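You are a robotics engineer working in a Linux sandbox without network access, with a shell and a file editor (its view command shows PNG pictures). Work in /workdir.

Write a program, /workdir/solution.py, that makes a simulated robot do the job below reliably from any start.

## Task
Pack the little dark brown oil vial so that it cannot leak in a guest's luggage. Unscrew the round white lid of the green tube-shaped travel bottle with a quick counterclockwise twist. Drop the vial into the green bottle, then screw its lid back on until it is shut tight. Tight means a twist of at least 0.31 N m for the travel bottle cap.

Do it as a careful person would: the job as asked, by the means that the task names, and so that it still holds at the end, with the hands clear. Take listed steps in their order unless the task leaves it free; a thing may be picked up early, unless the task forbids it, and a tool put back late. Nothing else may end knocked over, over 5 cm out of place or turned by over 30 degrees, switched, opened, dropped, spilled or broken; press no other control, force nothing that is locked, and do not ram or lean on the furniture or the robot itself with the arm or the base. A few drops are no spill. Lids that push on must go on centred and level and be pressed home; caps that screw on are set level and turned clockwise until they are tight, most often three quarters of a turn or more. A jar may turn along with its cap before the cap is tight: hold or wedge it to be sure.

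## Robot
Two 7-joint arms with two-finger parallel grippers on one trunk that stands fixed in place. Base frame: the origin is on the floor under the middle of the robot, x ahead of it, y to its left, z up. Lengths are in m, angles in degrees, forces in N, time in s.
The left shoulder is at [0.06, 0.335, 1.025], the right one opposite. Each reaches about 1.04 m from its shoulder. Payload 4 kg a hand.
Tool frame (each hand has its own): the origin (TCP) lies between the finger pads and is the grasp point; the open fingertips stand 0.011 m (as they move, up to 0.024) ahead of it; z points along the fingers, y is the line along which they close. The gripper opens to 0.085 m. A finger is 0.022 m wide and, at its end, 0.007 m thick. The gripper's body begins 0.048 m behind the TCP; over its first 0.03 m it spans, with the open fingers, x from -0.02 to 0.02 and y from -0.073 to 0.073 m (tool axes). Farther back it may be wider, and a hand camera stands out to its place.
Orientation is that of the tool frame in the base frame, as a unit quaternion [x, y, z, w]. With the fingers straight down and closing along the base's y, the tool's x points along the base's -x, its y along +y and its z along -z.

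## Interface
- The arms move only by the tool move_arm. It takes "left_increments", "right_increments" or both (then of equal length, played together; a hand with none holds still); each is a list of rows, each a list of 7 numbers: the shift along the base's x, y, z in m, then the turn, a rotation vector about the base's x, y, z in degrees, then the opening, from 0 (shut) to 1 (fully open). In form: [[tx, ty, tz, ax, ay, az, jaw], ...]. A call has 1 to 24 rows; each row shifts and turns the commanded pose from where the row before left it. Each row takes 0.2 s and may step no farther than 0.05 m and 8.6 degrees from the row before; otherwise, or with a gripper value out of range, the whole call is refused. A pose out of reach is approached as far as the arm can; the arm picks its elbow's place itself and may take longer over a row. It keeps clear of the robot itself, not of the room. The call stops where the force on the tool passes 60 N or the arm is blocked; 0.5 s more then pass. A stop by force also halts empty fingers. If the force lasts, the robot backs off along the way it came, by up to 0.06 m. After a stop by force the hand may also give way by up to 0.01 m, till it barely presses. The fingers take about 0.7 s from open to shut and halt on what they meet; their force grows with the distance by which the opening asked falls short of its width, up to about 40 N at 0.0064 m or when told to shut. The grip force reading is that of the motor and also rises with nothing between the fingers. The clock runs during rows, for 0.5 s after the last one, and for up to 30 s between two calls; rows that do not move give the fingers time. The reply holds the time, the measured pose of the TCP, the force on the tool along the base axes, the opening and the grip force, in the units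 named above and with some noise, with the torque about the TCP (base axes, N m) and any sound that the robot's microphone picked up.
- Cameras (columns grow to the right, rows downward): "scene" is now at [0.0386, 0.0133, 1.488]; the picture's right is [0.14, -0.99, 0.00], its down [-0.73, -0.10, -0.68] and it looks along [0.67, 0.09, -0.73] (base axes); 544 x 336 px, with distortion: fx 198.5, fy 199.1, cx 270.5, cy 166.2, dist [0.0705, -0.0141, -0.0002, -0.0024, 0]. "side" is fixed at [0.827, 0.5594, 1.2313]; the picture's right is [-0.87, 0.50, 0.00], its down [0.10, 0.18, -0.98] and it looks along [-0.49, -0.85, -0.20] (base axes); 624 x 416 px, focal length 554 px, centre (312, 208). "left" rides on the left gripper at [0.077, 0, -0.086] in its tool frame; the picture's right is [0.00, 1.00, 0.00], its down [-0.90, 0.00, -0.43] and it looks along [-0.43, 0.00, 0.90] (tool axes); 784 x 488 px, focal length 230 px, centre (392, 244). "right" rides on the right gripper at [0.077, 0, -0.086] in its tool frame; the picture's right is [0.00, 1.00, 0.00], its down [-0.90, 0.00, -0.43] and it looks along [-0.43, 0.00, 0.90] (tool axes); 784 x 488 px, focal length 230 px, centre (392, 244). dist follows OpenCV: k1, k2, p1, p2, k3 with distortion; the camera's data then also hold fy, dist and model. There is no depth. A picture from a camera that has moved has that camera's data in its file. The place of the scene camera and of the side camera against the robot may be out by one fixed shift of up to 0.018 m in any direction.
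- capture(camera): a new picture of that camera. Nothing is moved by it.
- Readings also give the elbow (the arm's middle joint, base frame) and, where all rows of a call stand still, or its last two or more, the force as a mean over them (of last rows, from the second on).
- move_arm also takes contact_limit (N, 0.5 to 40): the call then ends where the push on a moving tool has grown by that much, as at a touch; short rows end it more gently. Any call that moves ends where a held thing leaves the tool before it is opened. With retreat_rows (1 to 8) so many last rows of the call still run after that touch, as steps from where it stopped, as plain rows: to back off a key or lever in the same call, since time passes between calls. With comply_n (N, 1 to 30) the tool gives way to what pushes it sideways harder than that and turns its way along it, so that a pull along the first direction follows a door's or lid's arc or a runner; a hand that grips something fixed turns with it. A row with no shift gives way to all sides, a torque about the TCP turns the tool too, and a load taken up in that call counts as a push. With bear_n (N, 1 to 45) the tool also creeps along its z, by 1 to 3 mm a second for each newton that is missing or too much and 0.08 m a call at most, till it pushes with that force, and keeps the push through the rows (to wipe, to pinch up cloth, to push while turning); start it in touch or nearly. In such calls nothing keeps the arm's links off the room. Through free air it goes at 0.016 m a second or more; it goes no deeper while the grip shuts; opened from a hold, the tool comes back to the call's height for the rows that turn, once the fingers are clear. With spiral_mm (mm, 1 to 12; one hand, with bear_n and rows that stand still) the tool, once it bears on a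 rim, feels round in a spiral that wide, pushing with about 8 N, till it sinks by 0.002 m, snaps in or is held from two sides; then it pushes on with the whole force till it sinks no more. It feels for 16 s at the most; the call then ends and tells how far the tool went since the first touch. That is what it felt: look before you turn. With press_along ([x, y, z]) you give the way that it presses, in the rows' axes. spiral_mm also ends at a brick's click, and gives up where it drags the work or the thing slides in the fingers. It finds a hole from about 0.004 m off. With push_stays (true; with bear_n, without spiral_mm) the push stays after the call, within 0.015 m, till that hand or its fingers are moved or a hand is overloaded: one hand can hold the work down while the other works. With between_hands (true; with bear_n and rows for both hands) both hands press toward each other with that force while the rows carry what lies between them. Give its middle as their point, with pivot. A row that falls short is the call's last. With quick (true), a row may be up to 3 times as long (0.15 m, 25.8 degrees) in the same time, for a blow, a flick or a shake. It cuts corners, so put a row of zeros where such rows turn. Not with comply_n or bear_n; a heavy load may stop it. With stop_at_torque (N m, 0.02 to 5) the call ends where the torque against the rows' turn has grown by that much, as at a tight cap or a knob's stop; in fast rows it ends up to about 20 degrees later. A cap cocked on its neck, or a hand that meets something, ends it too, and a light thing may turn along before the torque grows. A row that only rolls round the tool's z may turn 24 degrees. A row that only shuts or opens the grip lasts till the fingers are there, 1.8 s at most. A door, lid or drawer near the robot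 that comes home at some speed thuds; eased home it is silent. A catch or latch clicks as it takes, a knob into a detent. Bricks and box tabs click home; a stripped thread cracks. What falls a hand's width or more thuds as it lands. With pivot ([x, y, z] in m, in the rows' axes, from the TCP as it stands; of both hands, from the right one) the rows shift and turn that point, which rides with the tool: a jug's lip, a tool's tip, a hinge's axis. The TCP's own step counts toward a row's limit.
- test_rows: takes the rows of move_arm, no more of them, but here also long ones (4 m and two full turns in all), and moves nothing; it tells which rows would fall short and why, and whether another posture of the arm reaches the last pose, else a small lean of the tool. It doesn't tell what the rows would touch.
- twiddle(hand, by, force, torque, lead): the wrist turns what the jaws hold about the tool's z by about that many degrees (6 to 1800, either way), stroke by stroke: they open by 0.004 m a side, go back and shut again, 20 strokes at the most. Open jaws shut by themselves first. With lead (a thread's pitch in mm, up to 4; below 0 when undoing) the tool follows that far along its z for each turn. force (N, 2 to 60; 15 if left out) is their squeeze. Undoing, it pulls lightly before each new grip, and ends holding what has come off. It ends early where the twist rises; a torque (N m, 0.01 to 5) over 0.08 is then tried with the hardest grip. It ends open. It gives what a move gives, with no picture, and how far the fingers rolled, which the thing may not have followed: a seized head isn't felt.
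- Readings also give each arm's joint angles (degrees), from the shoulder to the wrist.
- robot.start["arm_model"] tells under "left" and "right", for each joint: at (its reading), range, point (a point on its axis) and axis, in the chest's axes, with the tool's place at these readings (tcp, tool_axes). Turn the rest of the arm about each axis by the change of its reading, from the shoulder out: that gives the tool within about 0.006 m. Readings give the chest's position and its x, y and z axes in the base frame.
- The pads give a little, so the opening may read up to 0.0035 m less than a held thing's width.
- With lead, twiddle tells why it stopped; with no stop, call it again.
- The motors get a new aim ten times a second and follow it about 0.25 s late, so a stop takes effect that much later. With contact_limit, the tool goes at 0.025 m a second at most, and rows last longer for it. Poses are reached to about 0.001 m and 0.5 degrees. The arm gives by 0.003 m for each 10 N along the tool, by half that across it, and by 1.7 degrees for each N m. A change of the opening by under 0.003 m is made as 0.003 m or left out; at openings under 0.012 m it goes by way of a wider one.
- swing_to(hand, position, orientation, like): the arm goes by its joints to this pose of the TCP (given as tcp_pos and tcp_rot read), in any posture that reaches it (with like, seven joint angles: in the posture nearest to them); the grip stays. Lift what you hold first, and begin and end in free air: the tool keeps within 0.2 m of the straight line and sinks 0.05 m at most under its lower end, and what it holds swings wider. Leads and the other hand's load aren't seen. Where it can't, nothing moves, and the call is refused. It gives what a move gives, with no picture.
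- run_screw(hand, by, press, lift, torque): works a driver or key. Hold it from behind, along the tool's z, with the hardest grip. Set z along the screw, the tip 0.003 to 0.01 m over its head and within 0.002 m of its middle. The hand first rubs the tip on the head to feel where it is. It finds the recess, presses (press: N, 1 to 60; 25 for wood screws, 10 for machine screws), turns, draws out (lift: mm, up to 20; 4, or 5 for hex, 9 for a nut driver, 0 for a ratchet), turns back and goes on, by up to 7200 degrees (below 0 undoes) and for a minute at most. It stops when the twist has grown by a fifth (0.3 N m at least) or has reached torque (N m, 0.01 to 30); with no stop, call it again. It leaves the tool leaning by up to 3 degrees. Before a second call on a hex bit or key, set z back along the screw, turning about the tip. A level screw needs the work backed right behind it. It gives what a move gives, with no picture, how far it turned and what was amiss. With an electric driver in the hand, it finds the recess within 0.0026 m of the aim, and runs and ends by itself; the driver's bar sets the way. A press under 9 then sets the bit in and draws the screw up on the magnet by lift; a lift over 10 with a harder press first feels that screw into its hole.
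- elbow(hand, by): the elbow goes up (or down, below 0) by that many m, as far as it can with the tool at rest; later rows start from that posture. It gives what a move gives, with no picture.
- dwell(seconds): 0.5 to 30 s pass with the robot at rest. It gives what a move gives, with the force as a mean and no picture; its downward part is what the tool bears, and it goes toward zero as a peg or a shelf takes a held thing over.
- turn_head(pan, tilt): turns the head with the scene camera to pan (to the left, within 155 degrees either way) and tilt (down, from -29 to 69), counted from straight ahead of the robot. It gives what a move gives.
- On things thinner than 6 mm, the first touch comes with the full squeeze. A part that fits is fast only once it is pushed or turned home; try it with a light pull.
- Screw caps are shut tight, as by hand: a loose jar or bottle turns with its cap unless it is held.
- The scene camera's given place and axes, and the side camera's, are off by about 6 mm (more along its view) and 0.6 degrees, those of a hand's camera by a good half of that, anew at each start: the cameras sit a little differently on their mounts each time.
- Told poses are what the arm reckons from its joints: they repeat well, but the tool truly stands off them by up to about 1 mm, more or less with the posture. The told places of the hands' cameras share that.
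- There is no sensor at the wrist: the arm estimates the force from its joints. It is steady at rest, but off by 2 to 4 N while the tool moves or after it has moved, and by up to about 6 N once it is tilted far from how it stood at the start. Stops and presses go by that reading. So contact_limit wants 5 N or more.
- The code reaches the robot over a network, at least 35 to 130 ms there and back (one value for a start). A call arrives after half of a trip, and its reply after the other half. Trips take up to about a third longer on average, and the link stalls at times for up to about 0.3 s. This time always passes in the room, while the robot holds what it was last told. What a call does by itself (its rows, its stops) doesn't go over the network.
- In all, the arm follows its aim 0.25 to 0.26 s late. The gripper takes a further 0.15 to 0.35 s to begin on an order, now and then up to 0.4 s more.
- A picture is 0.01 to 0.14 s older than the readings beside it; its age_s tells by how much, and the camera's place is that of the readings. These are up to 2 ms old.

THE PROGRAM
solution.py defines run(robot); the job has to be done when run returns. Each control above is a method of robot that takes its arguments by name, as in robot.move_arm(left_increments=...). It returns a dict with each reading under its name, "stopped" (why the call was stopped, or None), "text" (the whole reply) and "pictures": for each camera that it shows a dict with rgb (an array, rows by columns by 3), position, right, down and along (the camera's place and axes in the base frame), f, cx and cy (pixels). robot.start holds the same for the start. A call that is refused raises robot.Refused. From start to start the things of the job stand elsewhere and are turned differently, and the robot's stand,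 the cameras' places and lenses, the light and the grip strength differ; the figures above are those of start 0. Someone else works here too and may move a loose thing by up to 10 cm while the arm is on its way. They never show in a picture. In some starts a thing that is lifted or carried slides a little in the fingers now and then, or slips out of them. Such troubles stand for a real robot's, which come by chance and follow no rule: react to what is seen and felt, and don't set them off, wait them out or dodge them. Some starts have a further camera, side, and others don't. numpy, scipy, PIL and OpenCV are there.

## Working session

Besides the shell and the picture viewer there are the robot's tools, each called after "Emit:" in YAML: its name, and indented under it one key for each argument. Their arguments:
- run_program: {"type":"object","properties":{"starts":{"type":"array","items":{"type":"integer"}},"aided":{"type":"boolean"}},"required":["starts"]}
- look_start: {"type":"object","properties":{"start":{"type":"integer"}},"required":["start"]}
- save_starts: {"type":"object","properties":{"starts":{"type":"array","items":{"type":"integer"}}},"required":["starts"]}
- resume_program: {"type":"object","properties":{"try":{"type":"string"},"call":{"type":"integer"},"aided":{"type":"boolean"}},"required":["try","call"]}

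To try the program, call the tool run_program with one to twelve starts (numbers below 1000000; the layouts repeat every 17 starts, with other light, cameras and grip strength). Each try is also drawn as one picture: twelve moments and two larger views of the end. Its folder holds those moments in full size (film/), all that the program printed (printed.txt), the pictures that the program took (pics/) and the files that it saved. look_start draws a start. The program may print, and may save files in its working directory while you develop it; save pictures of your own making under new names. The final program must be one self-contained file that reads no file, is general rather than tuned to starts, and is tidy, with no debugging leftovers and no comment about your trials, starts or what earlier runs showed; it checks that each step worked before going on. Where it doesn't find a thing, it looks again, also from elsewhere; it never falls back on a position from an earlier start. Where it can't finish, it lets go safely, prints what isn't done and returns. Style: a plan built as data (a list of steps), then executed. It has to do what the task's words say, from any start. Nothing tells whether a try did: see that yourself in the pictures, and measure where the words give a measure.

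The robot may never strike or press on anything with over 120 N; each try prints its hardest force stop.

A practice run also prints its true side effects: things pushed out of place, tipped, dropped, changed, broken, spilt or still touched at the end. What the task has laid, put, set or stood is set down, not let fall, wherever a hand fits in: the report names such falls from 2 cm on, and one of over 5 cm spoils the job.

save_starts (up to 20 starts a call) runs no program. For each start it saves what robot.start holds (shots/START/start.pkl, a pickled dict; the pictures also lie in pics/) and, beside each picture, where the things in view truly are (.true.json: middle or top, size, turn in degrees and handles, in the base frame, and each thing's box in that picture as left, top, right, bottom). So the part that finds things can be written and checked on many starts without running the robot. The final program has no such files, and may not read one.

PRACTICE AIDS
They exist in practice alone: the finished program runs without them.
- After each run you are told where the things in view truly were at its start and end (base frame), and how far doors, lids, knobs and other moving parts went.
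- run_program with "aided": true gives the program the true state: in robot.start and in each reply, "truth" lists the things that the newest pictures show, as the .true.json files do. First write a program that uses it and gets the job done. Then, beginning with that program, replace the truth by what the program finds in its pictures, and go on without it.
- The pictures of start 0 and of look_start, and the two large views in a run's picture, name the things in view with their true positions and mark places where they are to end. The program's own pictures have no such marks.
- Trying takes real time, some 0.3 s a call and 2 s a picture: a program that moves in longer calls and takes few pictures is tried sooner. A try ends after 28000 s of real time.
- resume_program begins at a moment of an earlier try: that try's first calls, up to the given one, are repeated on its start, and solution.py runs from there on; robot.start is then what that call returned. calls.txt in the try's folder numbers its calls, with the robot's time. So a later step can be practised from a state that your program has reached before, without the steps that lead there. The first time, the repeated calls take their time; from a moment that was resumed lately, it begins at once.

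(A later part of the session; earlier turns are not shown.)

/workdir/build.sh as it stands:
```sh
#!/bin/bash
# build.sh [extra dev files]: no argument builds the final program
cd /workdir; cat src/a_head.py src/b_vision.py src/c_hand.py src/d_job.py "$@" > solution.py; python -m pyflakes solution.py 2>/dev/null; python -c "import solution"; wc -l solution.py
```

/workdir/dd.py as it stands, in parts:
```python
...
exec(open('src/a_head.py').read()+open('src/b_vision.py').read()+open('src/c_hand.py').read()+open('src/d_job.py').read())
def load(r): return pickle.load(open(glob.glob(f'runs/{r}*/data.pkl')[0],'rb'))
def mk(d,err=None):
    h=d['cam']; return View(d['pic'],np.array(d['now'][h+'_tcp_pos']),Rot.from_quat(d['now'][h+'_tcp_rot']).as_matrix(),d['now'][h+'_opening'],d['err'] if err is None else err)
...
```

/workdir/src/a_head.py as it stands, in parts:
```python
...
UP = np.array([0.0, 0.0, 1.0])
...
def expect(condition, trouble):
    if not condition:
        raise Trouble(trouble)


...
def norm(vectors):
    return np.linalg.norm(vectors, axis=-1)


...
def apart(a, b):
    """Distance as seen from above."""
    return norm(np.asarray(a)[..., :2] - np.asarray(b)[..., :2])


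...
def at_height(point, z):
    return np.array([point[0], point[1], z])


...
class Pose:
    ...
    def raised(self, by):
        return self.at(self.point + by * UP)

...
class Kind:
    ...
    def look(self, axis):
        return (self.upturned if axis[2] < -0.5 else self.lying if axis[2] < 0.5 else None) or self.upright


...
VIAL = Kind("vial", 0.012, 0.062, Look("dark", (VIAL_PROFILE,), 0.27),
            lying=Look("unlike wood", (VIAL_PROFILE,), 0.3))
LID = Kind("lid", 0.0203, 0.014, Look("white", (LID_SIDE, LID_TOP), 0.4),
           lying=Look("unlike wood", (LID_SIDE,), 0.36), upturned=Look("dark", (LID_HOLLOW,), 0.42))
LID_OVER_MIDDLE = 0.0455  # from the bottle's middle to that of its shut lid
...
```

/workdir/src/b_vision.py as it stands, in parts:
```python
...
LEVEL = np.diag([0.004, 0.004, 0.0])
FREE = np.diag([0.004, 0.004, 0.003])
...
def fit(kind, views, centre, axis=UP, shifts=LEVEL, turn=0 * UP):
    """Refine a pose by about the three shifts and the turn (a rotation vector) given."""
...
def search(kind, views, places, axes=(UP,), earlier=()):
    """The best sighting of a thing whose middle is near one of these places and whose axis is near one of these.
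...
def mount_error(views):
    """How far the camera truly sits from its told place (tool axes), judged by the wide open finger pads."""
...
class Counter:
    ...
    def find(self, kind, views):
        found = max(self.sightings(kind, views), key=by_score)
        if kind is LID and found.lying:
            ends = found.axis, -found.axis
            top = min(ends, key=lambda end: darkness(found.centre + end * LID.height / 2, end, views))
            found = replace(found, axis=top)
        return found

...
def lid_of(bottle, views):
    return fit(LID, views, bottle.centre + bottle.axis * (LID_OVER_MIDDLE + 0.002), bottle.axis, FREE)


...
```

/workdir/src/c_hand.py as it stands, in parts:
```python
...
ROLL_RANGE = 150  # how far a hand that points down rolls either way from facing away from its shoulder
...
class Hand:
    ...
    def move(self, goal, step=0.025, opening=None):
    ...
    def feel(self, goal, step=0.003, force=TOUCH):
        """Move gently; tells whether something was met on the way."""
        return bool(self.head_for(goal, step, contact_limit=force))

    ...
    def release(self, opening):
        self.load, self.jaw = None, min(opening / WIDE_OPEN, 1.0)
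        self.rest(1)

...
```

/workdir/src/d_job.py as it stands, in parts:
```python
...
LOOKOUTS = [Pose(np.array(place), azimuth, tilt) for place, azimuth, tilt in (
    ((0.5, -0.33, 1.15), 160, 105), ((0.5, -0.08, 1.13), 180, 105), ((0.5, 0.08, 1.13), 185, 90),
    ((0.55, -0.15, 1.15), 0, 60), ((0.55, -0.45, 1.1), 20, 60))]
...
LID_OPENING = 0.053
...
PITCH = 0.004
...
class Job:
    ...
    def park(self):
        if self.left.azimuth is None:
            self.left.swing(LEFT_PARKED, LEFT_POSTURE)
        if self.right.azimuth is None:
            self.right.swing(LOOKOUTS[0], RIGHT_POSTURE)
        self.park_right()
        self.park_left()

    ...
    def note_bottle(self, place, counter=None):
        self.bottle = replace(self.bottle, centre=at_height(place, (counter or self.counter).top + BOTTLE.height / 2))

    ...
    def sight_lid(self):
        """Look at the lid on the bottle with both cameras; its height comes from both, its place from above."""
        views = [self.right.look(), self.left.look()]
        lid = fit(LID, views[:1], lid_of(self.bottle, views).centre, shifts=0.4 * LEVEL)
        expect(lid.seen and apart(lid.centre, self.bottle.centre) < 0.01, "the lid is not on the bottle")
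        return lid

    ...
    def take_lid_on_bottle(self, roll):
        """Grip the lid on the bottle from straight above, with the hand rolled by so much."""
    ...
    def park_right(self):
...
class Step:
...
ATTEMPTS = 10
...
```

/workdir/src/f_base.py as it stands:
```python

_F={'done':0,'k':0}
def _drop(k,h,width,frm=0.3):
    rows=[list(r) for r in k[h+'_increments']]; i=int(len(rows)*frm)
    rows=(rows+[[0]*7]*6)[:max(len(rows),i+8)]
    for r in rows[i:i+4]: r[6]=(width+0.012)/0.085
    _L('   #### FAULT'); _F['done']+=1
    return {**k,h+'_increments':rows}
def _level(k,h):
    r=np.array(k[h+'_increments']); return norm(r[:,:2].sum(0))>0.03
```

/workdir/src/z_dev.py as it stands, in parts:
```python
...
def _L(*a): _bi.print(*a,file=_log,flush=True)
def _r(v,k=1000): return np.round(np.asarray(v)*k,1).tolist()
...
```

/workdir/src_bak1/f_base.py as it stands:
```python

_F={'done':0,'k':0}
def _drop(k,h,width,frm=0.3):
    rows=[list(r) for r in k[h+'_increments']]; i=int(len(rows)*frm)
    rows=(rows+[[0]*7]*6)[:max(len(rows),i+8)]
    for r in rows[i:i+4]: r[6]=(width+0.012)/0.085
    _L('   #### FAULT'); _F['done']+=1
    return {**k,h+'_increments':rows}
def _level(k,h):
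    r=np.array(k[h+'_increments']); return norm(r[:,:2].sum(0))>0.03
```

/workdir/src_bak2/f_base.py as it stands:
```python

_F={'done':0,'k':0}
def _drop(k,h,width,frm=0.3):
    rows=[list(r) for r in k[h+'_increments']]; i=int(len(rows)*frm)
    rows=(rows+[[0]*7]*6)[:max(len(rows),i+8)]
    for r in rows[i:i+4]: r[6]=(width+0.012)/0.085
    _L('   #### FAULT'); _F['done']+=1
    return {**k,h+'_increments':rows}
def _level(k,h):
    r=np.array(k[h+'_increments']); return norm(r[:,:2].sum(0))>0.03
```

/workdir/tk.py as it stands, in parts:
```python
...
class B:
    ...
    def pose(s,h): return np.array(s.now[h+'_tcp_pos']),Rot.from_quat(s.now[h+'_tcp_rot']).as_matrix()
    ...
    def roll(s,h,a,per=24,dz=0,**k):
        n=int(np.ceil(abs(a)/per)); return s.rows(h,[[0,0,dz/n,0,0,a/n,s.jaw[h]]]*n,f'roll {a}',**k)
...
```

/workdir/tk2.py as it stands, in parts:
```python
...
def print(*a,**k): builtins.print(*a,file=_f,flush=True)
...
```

```bash
cd /workdir; cat > src/f8.py <<'E'
def _stop(job):
    job.take_lid_on_bottle(-ROLL_RANGE); print('mount', _r(job.left.mount_error), _r(job.right.mount_error), 'top', _r(job.counter.top))
    job.right.release(LID_OPENING)
PLAN=PLAN[:6]+[Step('stop',_stop,lambda j:True)]
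_run2=run
def run(robot):
    for h in ('left','right'): _DATA.append(dict(n=0,tag='start',cam=h,pic=robot.start['pictures'][h],err=np.zeros(3),W={},now={k:x for k,x in robot.start.items() if k not in('pictures','text','truth','arm_model')}))
    _run2(robot)
E
./build.sh src/z_dev.py src/f8.py; ls runs/*/data.pkl | tr '\n' ' ' | sed 's/runs\///g; s/\/data.pkl//g'; cat dd.py | head -30
```

```text
1286 solution.py
009_start17 009_start18 009_start19 009_start20 009_start21 009_start22 011_start28 013_start34 014_start35 014_start36 014_start37 014_start38 014_start39 014_start40 015_start41 015_start43 015_start44 015_start45 015_start46 015_start47 015_start48 015_start49 015_start50 016_start25 016_start31 016_start33 021_start68 021_start73 022_start68 022_start76 023_start75 025_start85 025_start86 025_start87 025_start88 025_start90 029_start113 import pickle,glob,time,numpy as np
from scipy.spatial.transform import Rotation as Rot
np.set_printoptions(precision=1,suppress=True,linewidth=200)
exec(open('src/a_head.py').read()+open('src/b_vision.py').read()+open('src/c_hand.py').read()+open('src/d_job.py').read())
def load(r): return pickle.load(open(glob.glob(f'runs/{r}*/data.pkl')[0],'rb'))
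def mk(d,err=None):
    h=d['cam']; return View(d['pic'],np.array(d['now'][h+'_tcp_pos']),Rot.from_quat(d['now'][h+'_tcp_rot']).as_matrix(),d['now'][h+'_opening'],d['err'] if err is None else err)
def C(d,k): return np.array(d['W'][k]['centre'])
def desc(t): return f"{t.kind.name} {np.round(t.centre*1000,1)} ax{np.round(t.axis,1)} s{t.score:.2f}"
class R0: start={}
```

Emit:
run_program:
  starts: [36]
  aided: true

```text
start 36: the program ran to its end; ended at 76 s after 35 calls; force stops 0; side effects: travel bottle is still touched; picture: runs/035_start36/film.png
truly, at the start (base frame, m): travel bottle middle [0.669, 0.055, 0.908], turned -156.0 degrees; lavender oil vial middle [0.57, -0.164, 0.891], turned 88.0 degrees; travel bottle cap middle [0.669, 0.055, 0.953], turned -156.0 degrees; alarm test key middle [0.645, 0.386, 0.896], slid to -0.0 (shut 0.0, open 0.003); smoke alarm middle [0.66, 0.4, 0.877], turned -100.0 degrees
truly, at the end (base frame, m): travel bottle middle [0.601, -0.052, 0.909], turned -154.0 degrees; lavender oil vial middle [0.57, -0.164, 0.891], turned 88.0 degrees; travel bottle cap middle [0.601, -0.052, 0.953], turned -154.0 degrees; travel bottle cap middle [0.823, -0.04, 0.953], turned 90.0 degrees; travel bottle middle [0.823, -0.04, 0.908], turned 90.0 degrees; travel bottle cap middle [0.823, 0.03, 0.953], turned 90.0 degrees; travel bottle middle [0.823, 0.03, 0.908], turned 90.0 degrees; plain soap round middle [0.83, -0.15, 0.869], turned 90.0 degrees; plain soap round middle [0.845, -0.21, 0.869], turned 90.0 degrees; plain soap round middle [0.83, -0.27, 0.869], turned 90.0 degrees; spare cells drawer middle [0.697, 0.202, 0.684], slid to 0.0 (shut 0.0, open 0.304); light bulb middle [0.89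, 0.21, 0.907], turned 90.0 degrees; spare soaps drawer middle [0.697, -0.38, 0.684], slid to 0.0 (shut 0.0, open 0.304); light bulb middle [0.89, 0.27, 0.907], turned 90.0 degrees; bulb rack middle [0.89, 0.27, 0.872], turned -90.0 degrees; alarm test key middle [0.645, 0.386, 0.896], slid to -0.0 (shut 0.0, open 0.003)
truly, parts that move: alarm test key slides from 0 (shut) to 3 (open) mm: -0 at the start, -0 to -0 on the way, -0 at the end; spare cells drawer slides from 0 (shut) to 304 (open) mm: 0 at the start, 0 to 0 on the way, 0 at the end; tap parts drawer slides from 0 (shut) to 304 (open) mm: 0 at the start, 0 to 0 on the way, 0 at the end; spare soaps drawer slides from 0 (shut) to 304 (open) mm: 0 at the start, 0 to 0 on the way, 0 at the end
mount [0.2, -7.2, 3.9] [-1.8, -1.1, -3.5] top 859.5
Done: the vial is in the bottle and the lid is tight.
```

```bash
cd /workdir; cat > t30.py <<'E'
exec(open('dd.py').read())
from PIL import Image
D=load('035_start36')
print([(i,d['tag'][:9],d['cam']) for i,d in enumerate(D)])
L=[d for d in D if d['cam']=='left']
Image.fromarray(np.hstack([L[0]['pic']['rgb'],L[1]['pic']['rgb']])).save('v/l36.png')
_rng=np.random.default_rng
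for name,ds in (('start',L[:1]),('parked',L[1:2]),('parked2',L[2:3]),('both',L[:2])):
    out=[]
    for seed in range(10):
        np.random.default_rng=lambda s: _rng(seed)
        out.append(mount_error([mk(d,np.zeros(3)) for d in ds])*1000)
    print(name,*[np.round(o,1) for o in out])
E
python t30.py; grep "sight_\|adopt" runs/035_start36/log.txt | cut -c1-150;  grep "sight_\|adopt" runs/014_start36/log.txt | head -5| cut -c1-150
```

```text
[(0, 'start', 'left'), (1, 'start', 'right'), (2, 'calibrate', 'right'), (3, 'calibrate', 'right'), (4, 'calibrate', 'left'), (5, 'find bott', 'left'), (6, 'find bott', 'right'), (7, 'find bott', 'right'), (8, 'hold the ', 'left'), (9, 'hold the ', 'left'), (10, 'hold the ', 'left'), (11, 'hold the ', 'right'), (12, 'hold the ', 'left')]
start [-0.1 -6.6  2.6] [-0.1 -6.6  2.6] [-0.1 -6.6  2.6] [-0.1 -6.6  2.6] [-0.1 -6.6  2.6] [-0.1 -6.6  2.6] [-0.1 -6.6  2.6] [-0.1 -6.6  2.6] [-0.1 -6.6  2.6] [-0.1 -6.6  2.6]
parked [ 0.2 -7.2  3.9] [10.9 -2.  -7.9] [ 5.4 -4.7 -2.1] [10.9 -2.  -7.9] [ 0.2 -7.2  3.9] [ 0.2 -7.2  3.9] [ 7.8 -3.3 -7.1] [ 0.1 -7.2  4.2] [ 0.2 -7.2  3.9] [ 0.2 -7.2  3.9]
parked2 [10.8 -2.1 -8.1] [10.8 -2.1 -8.1] [ 6.  -4.5 -2.4] [10.8 -2.1 -8.1] [ 0.1 -7.2  4. ] [ 0.1 -7.2  4. ] [10.8 -2.1 -8.1] [ 0.1 -7.2  4. ] [ 0.2 -7.2  3.8] [ 0.1 -7.2  4.1]
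both [ 0.2 -6.9  3. ] [ 0.3 -6.9  3. ] [ 0.3 -6.9  3. ] [ 0.3 -6.9  3. ] [ 0.3 -6.9  3. ] [ 0.3 -6.9  3. ] [ 0.3 -6.9  3. ] [ 0.3 -6.9  3. ] [ 0.3 -6.9  3. ] [ 0.2 -6.9  3. ]
 * sight_bottle [pic 8] bottle [669.2, 56.4, 908.5] ax s0.47 err[0.2, 1.4, 0.5] tilt0
 * sight_bottle [pic 9] bottle [669.5, 56.2, 908.5] ax s0.47 err[0.5, 1.2, 0.5] tilt0
 * sight_bottle [pic 10] bottle [601.7, -51.9, 908.5] ax s0.47 err[0.7, 0.1, 0.5] tilt0
 * sight_lid [pic 12] lid [602.3, -52.0, 953.5] ax s0.72 err[1.3, 0.0, 0.5] tilt0
 * adopt_height [pic 12] 859.5
 * sight_bottle [pic 6] bottle [669.1, 56.4, 908.5] ax s0.43 err[0.1, 1.4, 0.5] tilt0
 * sight_bottle [pic 7] bottle [670.0, 55.5, 908.5] ax s0.43 err[1.0, 0.5, 0.5] tilt0
 * sight_bottle [pic 8] bottle [672.1, 55.5, 908.5] ax s0.43 err[2.1, -0.5, -0.5] tilt0
 * sight_bottle [pic 9] bottle [602.4, -51.4, 908.5] ax s0.43 err[1.4, -0.4, 0.5] tilt0
 * sight_bottle [pic 10] bottle [602.4, -51.2, 908.5] ax s0.43 err[1.4, -0.2, -0.5] tilt0
```

View /workdir/v/l36.png

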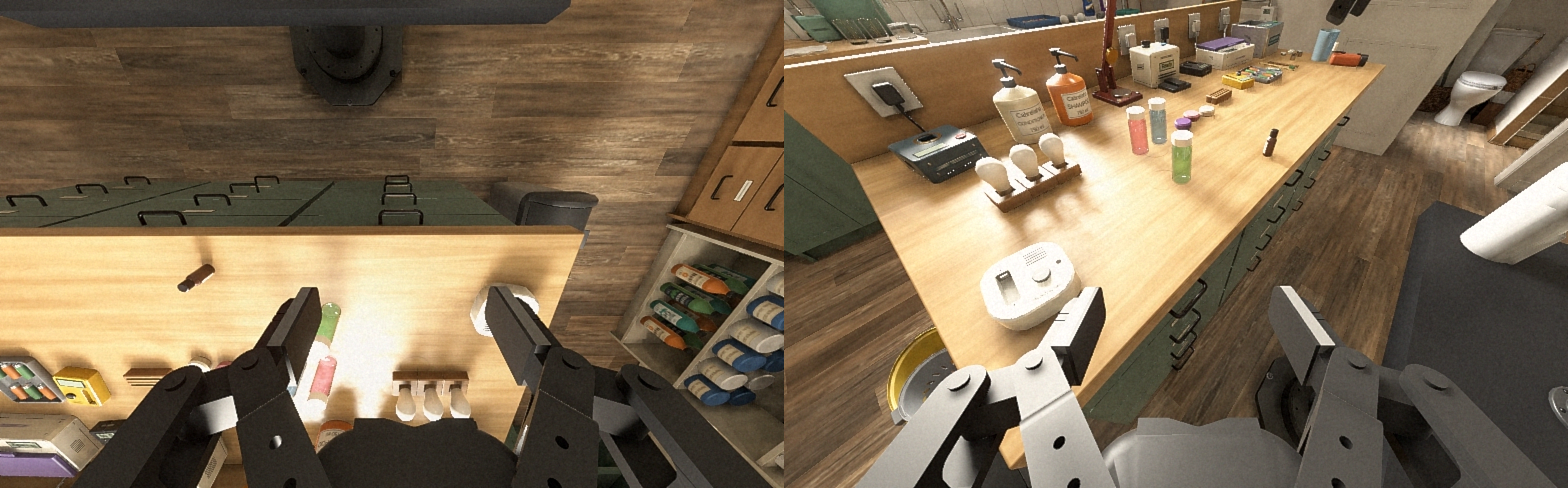

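Emit:
save_starts:
  starts: [25,31,33,35,37,38,39,40,41,43,44,45,46,47,48,49,50,68,73,75]

```text
shots/25: start.pkl, pics/000_scene.true.json, pics/000_right.true.json, pics/000_left.true.json, pics/000_side.true.json
shots/31: start.pkl, pics/000_scene.true.json, pics/000_right.true.json, pics/000_left.true.json, pics/000_side.true.json
shots/33: start.pkl, pics/000_scene.true.json, pics/000_right.true.json, pics/000_left.true.json, pics/000_side.true.json
shots/35: start.pkl, pics/000_scene.true.json, pics/000_right.true.json, pics/000_left.true.json, pics/000_side.true.json
shots/37: start.pkl, pics/000_scene.true.json, pics/000_right.true.json, pics/000_left.true.json, pics/000_side.true.json
shots/38: start.pkl, pics/000_scene.true.json, pics/000_right.true.json, pics/000_left.true.json, pics/000_side.true.json
shots/39: start.pkl, pics/000_scene.true.json, pics/000_right.true.json, pics/000_left.true.json, pics/000_side.true.json
shots/40: start.pkl, pics/000_scene.true.json, pics/000_right.true.json, pics/000_left.true.json, pics/000_side.true.json
shots/41: start.pkl, pics/000_scene.true.json, pics/000_right.true.json, pics/000_left.true.json, pics/000_side.true.json
shots/43: start.pkl, pics/000_scene.true.json, pics/000_right.true.json, pics/000_left.true.json, pics/000_side.true.json
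shots/44: start.pkl, pics/000_scene.true.json, pics/000_right.true.json, pics/000_left.true.json, pics/000_side.true.json
shots/45: start.pkl, pics/000_scene.true.json, pics/000_right.true.json, pics/000_left.true.json, pics/000_side.true.json
shots/46: start.pkl, pics/000_scene.true.json, pics/000_right.true.json, pics/000_left.true.json, pics/000_side.true.json
shots/47: start.pkl, pics/000_scene.true.json, pics/000_right.true.json, pics/000_left.true.json, pics/000_side.true.json
shots/48: start.pkl, pics/000_scene.true.json, pics/000_right.true.json, pics/000_left.true.json, pics/000_side.true.json
shots/49: start.pkl, pics/000_scene.true.json, pics/000_right.true.json, pics/000_left.true.json, pics/000_side.true.json
shots/50: start.pkl, pics/000_scene.true.json, pics/000_right.true.json, pics/000_left.true.json, pics/000_side.true.json
shots/68: start.pkl, pics/000_scene.true.json, pics/000_right.true.json, pics/000_left.true.json, pics/000_side.true.json
shots/73: start.pkl, pics/000_scene.true.json, pics/000_right.true.json, pics/000_left.true.json, pics/000_side.true.json
shots/75: start.pkl, pics/000_scene.true.json, pics/000_right.true.json, pics/000_left.true.json, pics/000_side.true.json
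```

Emit:
save_starts:
  starts: [76,85,87,88,90,113,36,34]

```text
shots/76: start.pkl, pics/000_scene.true.json, pics/000_right.true.json, pics/000_left.true.json, pics/000_side.true.json
shots/85: start.pkl, pics/000_scene.true.json, pics/000_right.true.json, pics/000_left.true.json, pics/000_side.true.json
shots/87: start.pkl, pics/000_scene.true.json, pics/000_right.true.json, pics/000_left.true.json, pics/000_side.true.json
shots/88: start.pkl, pics/000_scene.true.json, pics/000_right.true.json, pics/000_left.true.json, pics/000_side.true.json
shots/90: start.pkl, pics/000_scene.true.json, pics/000_right.true.json, pics/000_left.true.json, pics/000_side.true.json
shots/113: start.pkl, pics/000_scene.true.json, pics/000_right.true.json, pics/000_left.true.json, pics/000_side.true.json
shots/36: start.pkl, pics/000_scene.true.json, pics/000_right.true.json, pics/000_left.true.json, pics/000_side.true.json
shots/34: start.pkl, pics/000_scene.true.json, pics/000_right.true.json, pics/000_left.true.json, pics/000_side.true.json
```

```bash
cd /workdir; nproc; cat > t31.py <<'E'
exec(open('dd.py').read())
import os,re
from multiprocessing import Pool
_rng=np.random.default_rng
def est(vs):
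    out=[]
    for seed in range(6):
        np.random.default_rng=lambda s: _rng(seed)
        out.append(mount_error(vs)*1000)
    return np.array(out)
def one(f):
    n=int(re.search(r'start(\d+)',f).group(1))
    if not os.path.exists(f'shots/{n}/start.pkl') or f<'runs/013': return None
    s=pickle.load(open(f'shots/{n}/start.pkl','rb')); D=pickle.load(open(f,'rb'))
    line=f'{n:4d}'
    for h in ('left','right'):
        st=mk(dict(cam=h,pic=s['pictures'][h],now=s),np.zeros(3))
        cal=[mk(d,np.zeros(3)) for d in D if d['cam']==h and d['tag'].startswith('calib')]
        if not cal: return None
        allv=est([st]+cal); ref=np.median(allv,0)
        line+=f' | {h[0]} {ref} dev all {norm(allv-ref).max():.1f} start {norm(est([st])-ref).max():.1f} cal {norm(est(cal)-ref).max():.1f}'
        if h=='right': line+=f' st+1 {norm(est([st,cal[0]])-ref).max():.1f}'
    return line
with Pool(4) as p:
    for l in p.map(one,sorted(glob.glob('runs/*/data.pkl'))):
        if l: print(l)
E
time python t31.py
```

```text
2
  34 | l [-4.8 -2.5  3.3] dev all 0.0 start 0.7 cal 1.9 | r [-3.1  1.4 -3.3] dev all 0.0 start 0.2 cal 0.2 st+1 0.1
  35 | l [-2.1  1.4  2.6] dev all 0.0 start 0.3 cal 1.1 | r [-2.7 -2.9  5.4] dev all 0.0 start 0.4 cal 0.1 st+1 0.3
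  36 | l [ 0.3 -6.8  3.1] dev all 0.0 start 0.6 cal 14.0 | r [-1.8 -1.1 -3.5] dev all 0.0 start 0.2 cal 0.1 st+1 0.1
  37 | l [0.1 0.7 0.9] dev all 0.0 start 0.8 cal 2.2 | r [-1.9  1.8  3.8] dev all 0.0 start 0.1 cal 0.1 st+1 0.2
  38 | l [2.8 5.4 6.3] dev all 0.0 start 0.7 cal 0.5 | r [-3.1 -0.8 -3.5] dev all 0.0 start 0.3 cal 0.2 st+1 0.1
  39 | l [ 1.8 -5.8  0.9] dev all 0.1 start 0.6 cal 1.1 | r [ 0.3 -1.9 -5.4] dev all 0.0 start 0.2 cal 0.1 st+1 0.2
  40 | l [ 0.6 -1.   0.9] dev all 0.0 start 0.3 cal 1.9 | r [-0.5  2.7  1.2] dev all 0.0 start 0.5 cal 0.3 st+1 0.1
  41 | l [-4.7  2.7  0.1] dev all 0.0 start 0.4 cal 0.8 | r [-2.9  0.4  0.7] dev all 0.0 start 0.3 cal 0.1 st+1 0.2
  43 | l [-3.2  6.7  2.4] dev all 0.0 start 0.8 cal 0.9 | r [ 0.5  2.9 -3.2] dev all 0.0 start 0.5 cal 0.2 st+1 0.1
  44 | l [-0.3 -0.8 -1. ] dev all 0.0 start 0.5 cal 1.8 | r [-3.4  0.6 -0.3] dev all 0.0 start 0.3 cal 0.1 st+1 0.3
  45 | l [ 3.5 -1.5 -0.4] dev all 0.0 start 0.5 cal 2.7 | r [  3.7   2.1 -12.8] dev all 0.0 start 0.2 cal 3.6 st+1 0.3
  46 | l [ 1.8  1.6 -0.4] dev all 0.0 start 0.8 cal 2.3 | r [-3.6 -1.7  0.5] dev all 0.0 start 0.3 cal 0.1 st+1 0.1
  47 | l [-3.3 -2.9  1.5] dev all 0.0 start 0.6 cal 0.4 | r [ 0.1  0.7 -3.1] dev all 0.0 start 0.2 cal 0.2 st+1 0.3
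  48 | l [ 3.3 -0.1 -0.1] dev all 0.0 start 0.5 cal 0.6 | r [-3.1  1.2 -1.4] dev all 0.0 start 0.2 cal 0.1 st+1 0.1
  49 | l [-1.4  1.7  5.6] dev all 0.0 start 0.3 cal 0.7 | r [ 1.4  2.4 -7.6] dev all 0.0 start 0.1 cal 0.1 st+1 0.1
  50 | l [-2.7 -1.6  1.6] dev all 0.0 start 0.3 cal 1.0 | r [-4.2  1.8 -0.4] dev all 0.0 start 0.2 cal 0.1 st+1 0.1
  25 | l [ 3.  -0.  -2.7] dev all 0.0 start 0.4 cal 1.4 | r [-1.1 -1.8 -3.3] dev all 0.0 start 0.2 cal 0.1 st+1 0.0
  31 | l [-1.1  0.1 -1.9] dev all 0.0 start 0.6 cal 1.5 | r [-0.4 -1.5  5.1] dev all 0.0 start 0.3 cal 0.2 st+1 0.1
  33 | l [-1.  -1.4  3.2] dev all 0.3 start 0.4 cal 1.0 | r [-4.1  2.9 -5.3] dev all 0.0 start 0.2 cal 0.2 st+1 0.2
  68 | l [ 0.8 -1.6 -1.2] dev all 0.0 start 0.5 cal 1.2 | r [-4.6 -0.1 -5. ] dev all 0.0 start 0.1 cal 0.1 st+1 0.2
  73 | l [ 0.9  0.3 -2.7] dev all 0.0 start 0.4 cal 1.3 | r [-0.2 -1.  -1.3] dev all 0.0 start 0.1 cal 0.1 st+1 0.1
  68 | l [ 0.8 -1.7 -1.2] dev all 0.0 start 0.5 cal 1.2 | r [-4.4  0.1 -4.9] dev all 0.0 start 0.2 cal 0.3 st+1 0.2
  76 | l [ 0.9 -2.1  2.5] dev all 0.0 start 1.0 cal 0.5 | r [0.6 1.3 5.1] dev all 0.0 start 0.3 cal 0.2 st+1 0.4
  75 | l [ 1.3 -1.2 -1.9] dev all 0.0 start 0.2 cal 1.1 | r [-0.6  0.7 -0.5] dev all 0.0 start 0.3 cal 0.4 st+1 0.2
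  85 | l [ 2.1 -2.5 -5.2] dev all 0.0 start 0.5 cal 2.1 | r [ 0.1 -0.7  5.2] dev all 0.0 start 0.2 cal 0.3 st+1 0.1
  87 | l [ 0.5  0.2 -2.7] dev all 0.0 start 0.8 cal 1.5 | r [-0.3  2.7  0.3] dev all 0.0 start 0.3 cal 0.2 st+1 0.2
  88 | l [-0.5 -1.5 -0.4] dev all 0.0 start 0.5 cal 0.9 | r [-1.2  1.  -6.3] dev all 0.0 start 0.1 cal 0.0 st+1 0.1
  90 | l [ 1.3 -1.4  0.3] dev all 0.0 start 0.2 cal 1.1 | r [-2.8 -3.3 -2.3] dev all 0.0 start 0.1 cal 0.1 st+1 0.1
 113 | l [ 1.3 -2.1 -2.2] dev all 0.0 start 0.3 cal 0.6 | r [-1.8  1.  -2.2] dev all 0.0 start 0.3 cal 0.2 st+1 0.2
  36 | l [ 0.3 -6.9  3. ] dev all 0.0 start 0.6 cal 16.0 | r [-1.8 -1.1 -3.6] dev all 0.0 start 0.2 cal 0.1 st+1 0.1
real	0m39.251s
user	1m12.670s
sys	0m1.949s
```

```bash
cd /workdir; cat > solution.py <<'E'
def run(robot):
    def show(tag, cams):
        for c in cams:
            r = robot.capture(camera=c)
            print(tag, c, [(t["centre"], t["tilt"]) for t in r.get("truth") or [] if "cap" in t["name"] and abs(t["centre"][0] - 0.697) > 0.001])
    show("now", ("left", "right", "scene"))
    robot.turn_head(pan=0, tilt=69)
    robot.dwell(seconds=3)
    show("later", ("scene",))
E
```

```text
(no output)
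```

Emit:
resume_program:
  try: "034_start20"
  call: 37
  aided: true

```text
start 20: the program ran to its end; ended at 87 s after 6 calls; force stops 0; side effects: travel bottle is still touched; picture: runs/038_start20/film.png
truly, at the start (base frame, m): travel bottle middle [0.56, -0.024, 0.908], turned 74.0 degrees; lavender oil vial middle [0.514, -0.182, 0.891], turned 9.0 degrees; travel bottle cap middle [0.56, -0.024, 0.953], turned 74.0 degrees; travel bottle cap middle [0.697, -0.09, 0.953], turned 90.0 degrees; travel bottle cap middle [0.697, -0.02, 0.953], turned 90.0 degrees; travel bottle middle [0.697, -0.09, 0.908], turned 90.0 degrees; travel bottle middle [0.697, -0.02, 0.908], turned 90.0 degrees
truly, at the end (base frame, m): travel bottle middle [0.601, -0.051, 0.909], turned 74.0 degrees; lavender oil vial middle [0.514, -0.182, 0.891], turned 9.0 degrees; travel bottle middle [0.697, -0.02, 0.908], turned 90.0 degrees; travel bottle middle [0.697, -0.09, 0.908], turned 90.0 degrees; travel bottle cap middle [0.697, -0.02, 0.953], turned 90.0 degrees; travel bottle cap middle [0.697, -0.09, 0.953], turned 90.0 degrees; plain soap round middle [0.83, -0.2, 0.869], turned 90.0 degrees; spare cells drawer middle [0.697, 0.152, 0.684], slid to 0.0 (shut 0.0, open 0.304); plain soap round middle [0.845, -0.26, 0.869], turned 90.0 degrees; plain soap round middle [0.83, -0.32, 0.869], turned 90.0 degrees; alarm test key middle [0.645, 0.336, 0.896], slid to -0.0 (shut 0.0, open 0.003); shampoo pump bottle middle [0.987, -0.03, 0.928], turned -90.0 degrees; bulb rack middle [0.89, 0.22, 0.872], turned -90.0 degrees; smoke alarm middle [0.66, 0.35, 0.877], turned -100.0 degrees; conditioner pump bottle middle [0.987, 0.11, 0.928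], turned -90.0 degrees; light bulb middle [0.89, 0.28, 0.907], turned 90.0 degrees
truly, parts that move: alarm test key slides from 0 (shut) to 3 (open) mm: -0 at the start, -0 to -0 on the way, -0 at the end; spare cells drawer slides from 0 (shut) to 304 (open) mm: 0 at the start, 0 to 0 on the way, 0 at the end; shampoo refill pump slides from 0 (shut) to 16 (open) mm: -0 at the start, -0 to -0 on the way, -0 at the end
now left []
now right []
now scene []
later scene []
```

View /workdir/runs/038_start20/film.png

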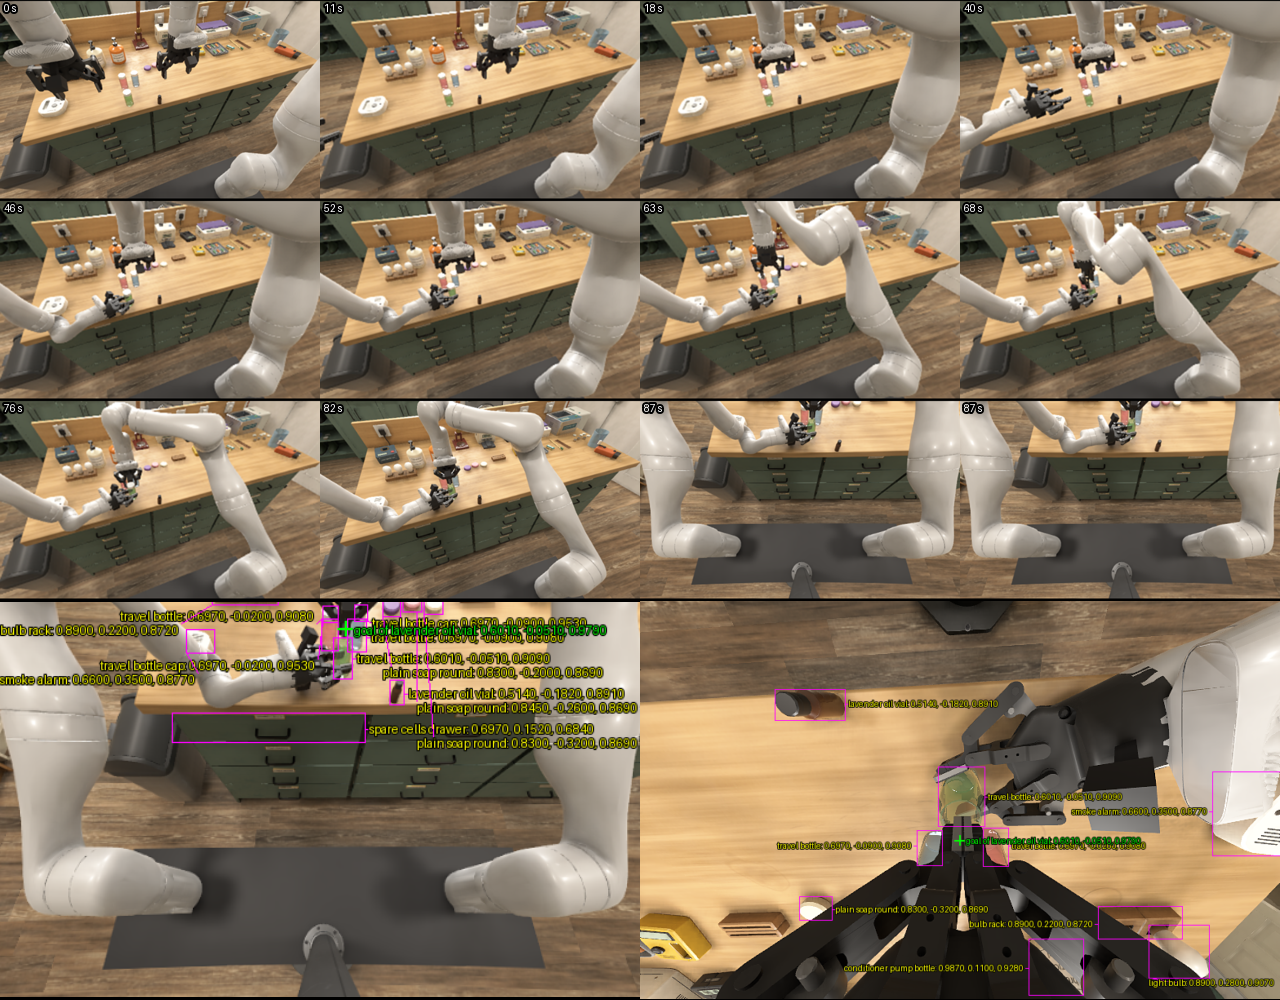

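```bash
cd /workdir; sed -n '33,40p' runs/034_start20/calls.txt; ls runs | tail -5
```

```text
33 69.4 s move_arm
34 71.0 s move_arm
35 76.4 s move_arm
36 79.2 s move_arm
37 81.5 s move_arm
38 82.9 s move_arm
39 85.0 s move_arm
40 88.1 s move_arm
034_start31
034_start36
034_start47
035_start36
038_start20
```

Emit:
resume_program:
  try: "034_start20"
  call: 36
  aided: true

```text
start 20: the program ran to its end; ended at 84 s after 6 calls; force stops 0; side effects: travel bottle is still touched; picture: runs/039_start20/film.png
truly, at the start (base frame, m): travel bottle middle [0.56, -0.024, 0.908], turned 74.0 degrees; lavender oil vial middle [0.514, -0.182, 0.891], turned 9.0 degrees; travel bottle cap middle [0.56, -0.024, 0.953], turned 74.0 degrees; travel bottle cap middle [0.697, -0.09, 0.953], turned 90.0 degrees; travel bottle cap middle [0.697, -0.02, 0.953], turned 90.0 degrees; travel bottle middle [0.697, -0.09, 0.908], turned 90.0 degrees; travel bottle middle [0.697, -0.02, 0.908], turned 90.0 degrees
truly, at the end (base frame, m): travel bottle middle [0.601, -0.051, 0.909], turned 74.0 degrees; lavender oil vial middle [0.514, -0.182, 0.891], turned 9.0 degrees; travel bottle middle [0.697, -0.02, 0.908], turned 90.0 degrees; travel bottle middle [0.697, -0.09, 0.908], turned 90.0 degrees; travel bottle cap middle [0.697, -0.02, 0.953], turned 90.0 degrees; travel bottle cap middle [0.697, -0.09, 0.953], turned 90.0 degrees; plain soap round middle [0.83, -0.2, 0.869], turned 90.0 degrees; spare cells drawer middle [0.697, 0.152, 0.684], slid to 0.0 (shut 0.0, open 0.304); plain soap round middle [0.845, -0.26, 0.869], turned 90.0 degrees; light bulb middle [0.89, 0.16, 0.907], turned 90.0 degrees; plain soap round middle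 [0.83, -0.32, 0.869], turned 90.0 degrees; alarm test key middle [0.645, 0.336, 0.896], slid to -0.0 (shut 0.0, open 0.003); shampoo pump bottle middle [0.987, -0.03, 0.928], turned -90.0 degrees; bulb rack middle [0.89, 0.22, 0.872], turned -90.0 degrees; smoke alarm middle [0.66, 0.35, 0.877], turned -100.0 degrees; conditioner pump bottle middle [0.987, 0.11, 0.928], turned -90.0 degrees
truly, parts that move: alarm test key slides from 0 (shut) to 3 (open) mm: -0 at the start, -0 to -0 on the way, -0 at the end; spare cells drawer slides from 0 (shut) to 304 (open) mm: 0 at the start, 0 to 0 on the way, 0 at the end; shampoo refill pump slides from 0 (shut) to 16 (open) mm: -0 at the start, -0 to -0 on the way, -0 at the end; conditioner refill pump slides from 0 (shut) to 16 (open) mm: -0 at the start, -0 to -0 on the way, -0 at the end
now left []
now right []
now scene []
later scene []
```

```bash
cd /workdir; cp -r src src_bak4; cat > ed.py <<'E'
def sub(p,a,b):
    p='src/'+p+'.py'; s=open(p).read(); assert s.count(a)==1,(p,a,s.count(a)); open(p,'w').write(s.replace(a,b))
E
python - <<'E'
from ed import sub
sub('d_job','''        self.park()
        views = [self.right.look()]
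        self.right.move(LOOKOUTS[1])
        self.right.mount_error = mount_error(views + [self.right.look()])
        self.left.mount_error = mount_error([self.left.look()])
        self.calibrated = True
''','''        first_views = {hand: hand.look() for hand in (self.left, self.right)}
        self.park()
        for hand, view in first_views.items():
            hand.mount_error = mount_error([view, hand.look()])
        self.calibrated = True
''')
sub('d_job','''                if not missing:
                    return
''','''                if not missing:
                    self.park_right()
                    return
''')
sub('b_vision','''    """Refine a pose by about the three shifts and the turn (a rotation vector) given."""''','''    """Refine a pose by about the three shifts given, and by about these turns round x, y and z."""''')
sub('b_vision','np.ones(4))[None])','np.ones(6))[None])')
sub('b_vision','''def vial_inside(bottle, views):''','''def loose_lid_of(bottle, views):
    """A lid that has fallen back on the neck, where it may lie cocked."""
    return fit(LID, views, bottle.centre + UP * (LID_OVER_MIDDLE + 0.006), UP, FREE, COCKED)


def vial_inside(bottle, views):''')
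sub('b_vision','''FREE = np.diag([0.004, 0.004, 0.003])
''','''FREE = np.diag([0.004, 0.004, 0.003])
COCKED = np.array([12.0, 12.0, 0.0])
''')
sub('d_job','''        if VIAL in loose and self.opened:
            inside = vial_inside(bottle, views)
            if inside.seen and inside.score > loose[VIAL].score:
                del loose[VIAL]
''','''        if self.opened:
            for thing in (vial_inside(bottle, views), loose_lid_of(bottle, views)):
                if thing.kind in loose and thing.seen and thing.score > loose[thing.kind].score:
                    del loose[thing.kind]
''')
sub('d_job','''        if not bottle.lying and self.lid_on:
            self.note_bottle(lid.centre, counter)
        elif not bottle.lying and known and apart(bottle.centre, known.centre) < 0.01:
            self.note_bottle(known.centre, counter)  # measured at the lid, which shows far better than the open bottle
        if loose:
            self.seated = self.tight = False
''','''        if loose:
            self.seated = self.tight = False
        if not bottle.lying and lid.seen and self.threaded:
            self.note_bottle(lid.centre, counter)
        elif not bottle.lying and known and apart(bottle.centre, known.centre) < 0.01:
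            self.note_bottle(known.centre, counter)  # measured at the lid, which shows far better than the open bottle
''')
sub('d_job','''    # ------------------------------------------------------------ looking
''','''    @property
    def threaded(self):
        """Whether the lid is on the thread, rather than off the bottle or loose on its neck."""
        return self.lid_on and (self.seated or self.screwed > 0)

    # ------------------------------------------------------------ looking
''')
sub('d_job','''        mark = lid_of(body, views) if self.lid_on else body''','''        mark = lid_of(body, views) if self.threaded else body''')
sub('d_job','''        if self.lid_on:
            self.note_bottle(mark.centre)''','''        if self.threaded:
            self.note_bottle(mark.centre)''')
sub('d_job','''    def sight_lid(self):
        """Look at the lid on the bottle with both cameras; its height comes from both, its place from above."""
        views = [self.right.look(), self.left.look()]
        lid = fit(LID, views[:1], lid_of(self.bottle, views).centre, shifts=0.4 * LEVEL)
        expect(lid.seen and apart(lid.centre, self.bottle.centre) < 0.01, "the lid is not on the bottle")
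''','''    def sight_lid(self, find=lid_of):
        """Look at the lid on the bottle with both cameras; its height comes from both, its place from above."""
        views = [self.right.look(), self.left.look()]
        lid = find(self.bottle, views)
        lid = fit(LID, views[:1], lid.centre, lid.axis, 0.4 * LEVEL)
        expect(lid.seen and apart(lid.centre, self.bottle.centre) < 0.015, "the lid is not on the bottle")
''')
sub('d_job','''        lid = self.sight_lid()
        self.note_bottle(lid.centre)
        if not self.top_measured:
''','''        if self.threaded:
            lid = self.sight_lid()
            self.note_bottle(lid.centre)
        else:  # the fingers have to get down to a cocked lid's lower side
            lid = replace(lid, centre=at_height(self.sight_lid(loose_lid_of).centre, lid.centre[2]))
        if not self.top_measured:
''')
sub('d_job','''            if self.screwed > 0 or attempt > 0:  # a lid that merely lies on the neck needs no turn
                self.right.roll(2 * ROLL_RANGE, 15, rise=PITCH * 2 * ROLL_RANGE / 360, quick=True)
                self.screwed = 0.0
            if not self.right.feel(self.right.pose.raised(0.022), force=10):
                self.opened, self.lid_on = True, False
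''','''            if self.threaded or attempt > 0:
                self.right.roll(2 * ROLL_RANGE, 15, rise=PITCH * 2 * ROLL_RANGE / 360, quick=True)
                self.opened, self.screwed = True, 0.0
            if not self.right.feel(self.right.pose.raised(0.022), force=10):
                self.lid_on = False
''')
sub('d_job','self.right.release(max(self.right.opening + 0.013, 0.04))','self.right.release(self.right.opening + 0.013)')
sub('d_job','''ATTEMPTS = 10
''','''ATTEMPTS = 20
PATIENCE = 5  # with the same trouble so many times in a row, there is no use in going on
''')
sub('d_job','''    job = Job(robot)
    for _ in range(ATTEMPTS):
''','''    job, troubles = Job(robot), []
    for _ in range(ATTEMPTS):
''')
sub('d_job','''            print(f"Could not {step.name}: {trouble}.")
    try:''','''            troubles.append(f"Could not {step.name}: {trouble}.")
            print(troubles[-1])
            if troubles[-PATIENCE:] == troubles[-1:] * PATIENCE:
                break
    try:''')
E
cat > src/f7.py <<'E'
def _hook(r,h,k):
    j=_S.get('job'); st=_S['step']
    if '_v' not in _F: _F['_v']=int(abs(r.start['right_tcp_pos'][0]+r.start['left_tcp_pos'][1])*1e4)%12
    v=_F['_v']
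    if h=='right' and j.right.load and k.get('contact_limit')==10 and st.startswith('unscrew') and _F['done']<2:
        _F['done']+=1; v+=5*_F['done']; d=0.002+0.001*(v%4); a=v*1.7; _L('   #### FAULT',v,d)
        r.move_arm(right_increments=[[0,0,0.005,0,0,0,0]]*2+[[0]*7]+[[float(d*np.cos(a)),float(d*np.sin(a)),0,0,0,0,0]]+[[0]*7]*2+[[0]*6+[0.62]]*5+[[0,0,0.004,0,0,0,0.62]]*3)
        return {'right_increments':[[0]*7]*5}
    return k
E
./build.sh src/z_dev.py src/f_base.py src/f7.py
```

```text
1316 solution.py
```

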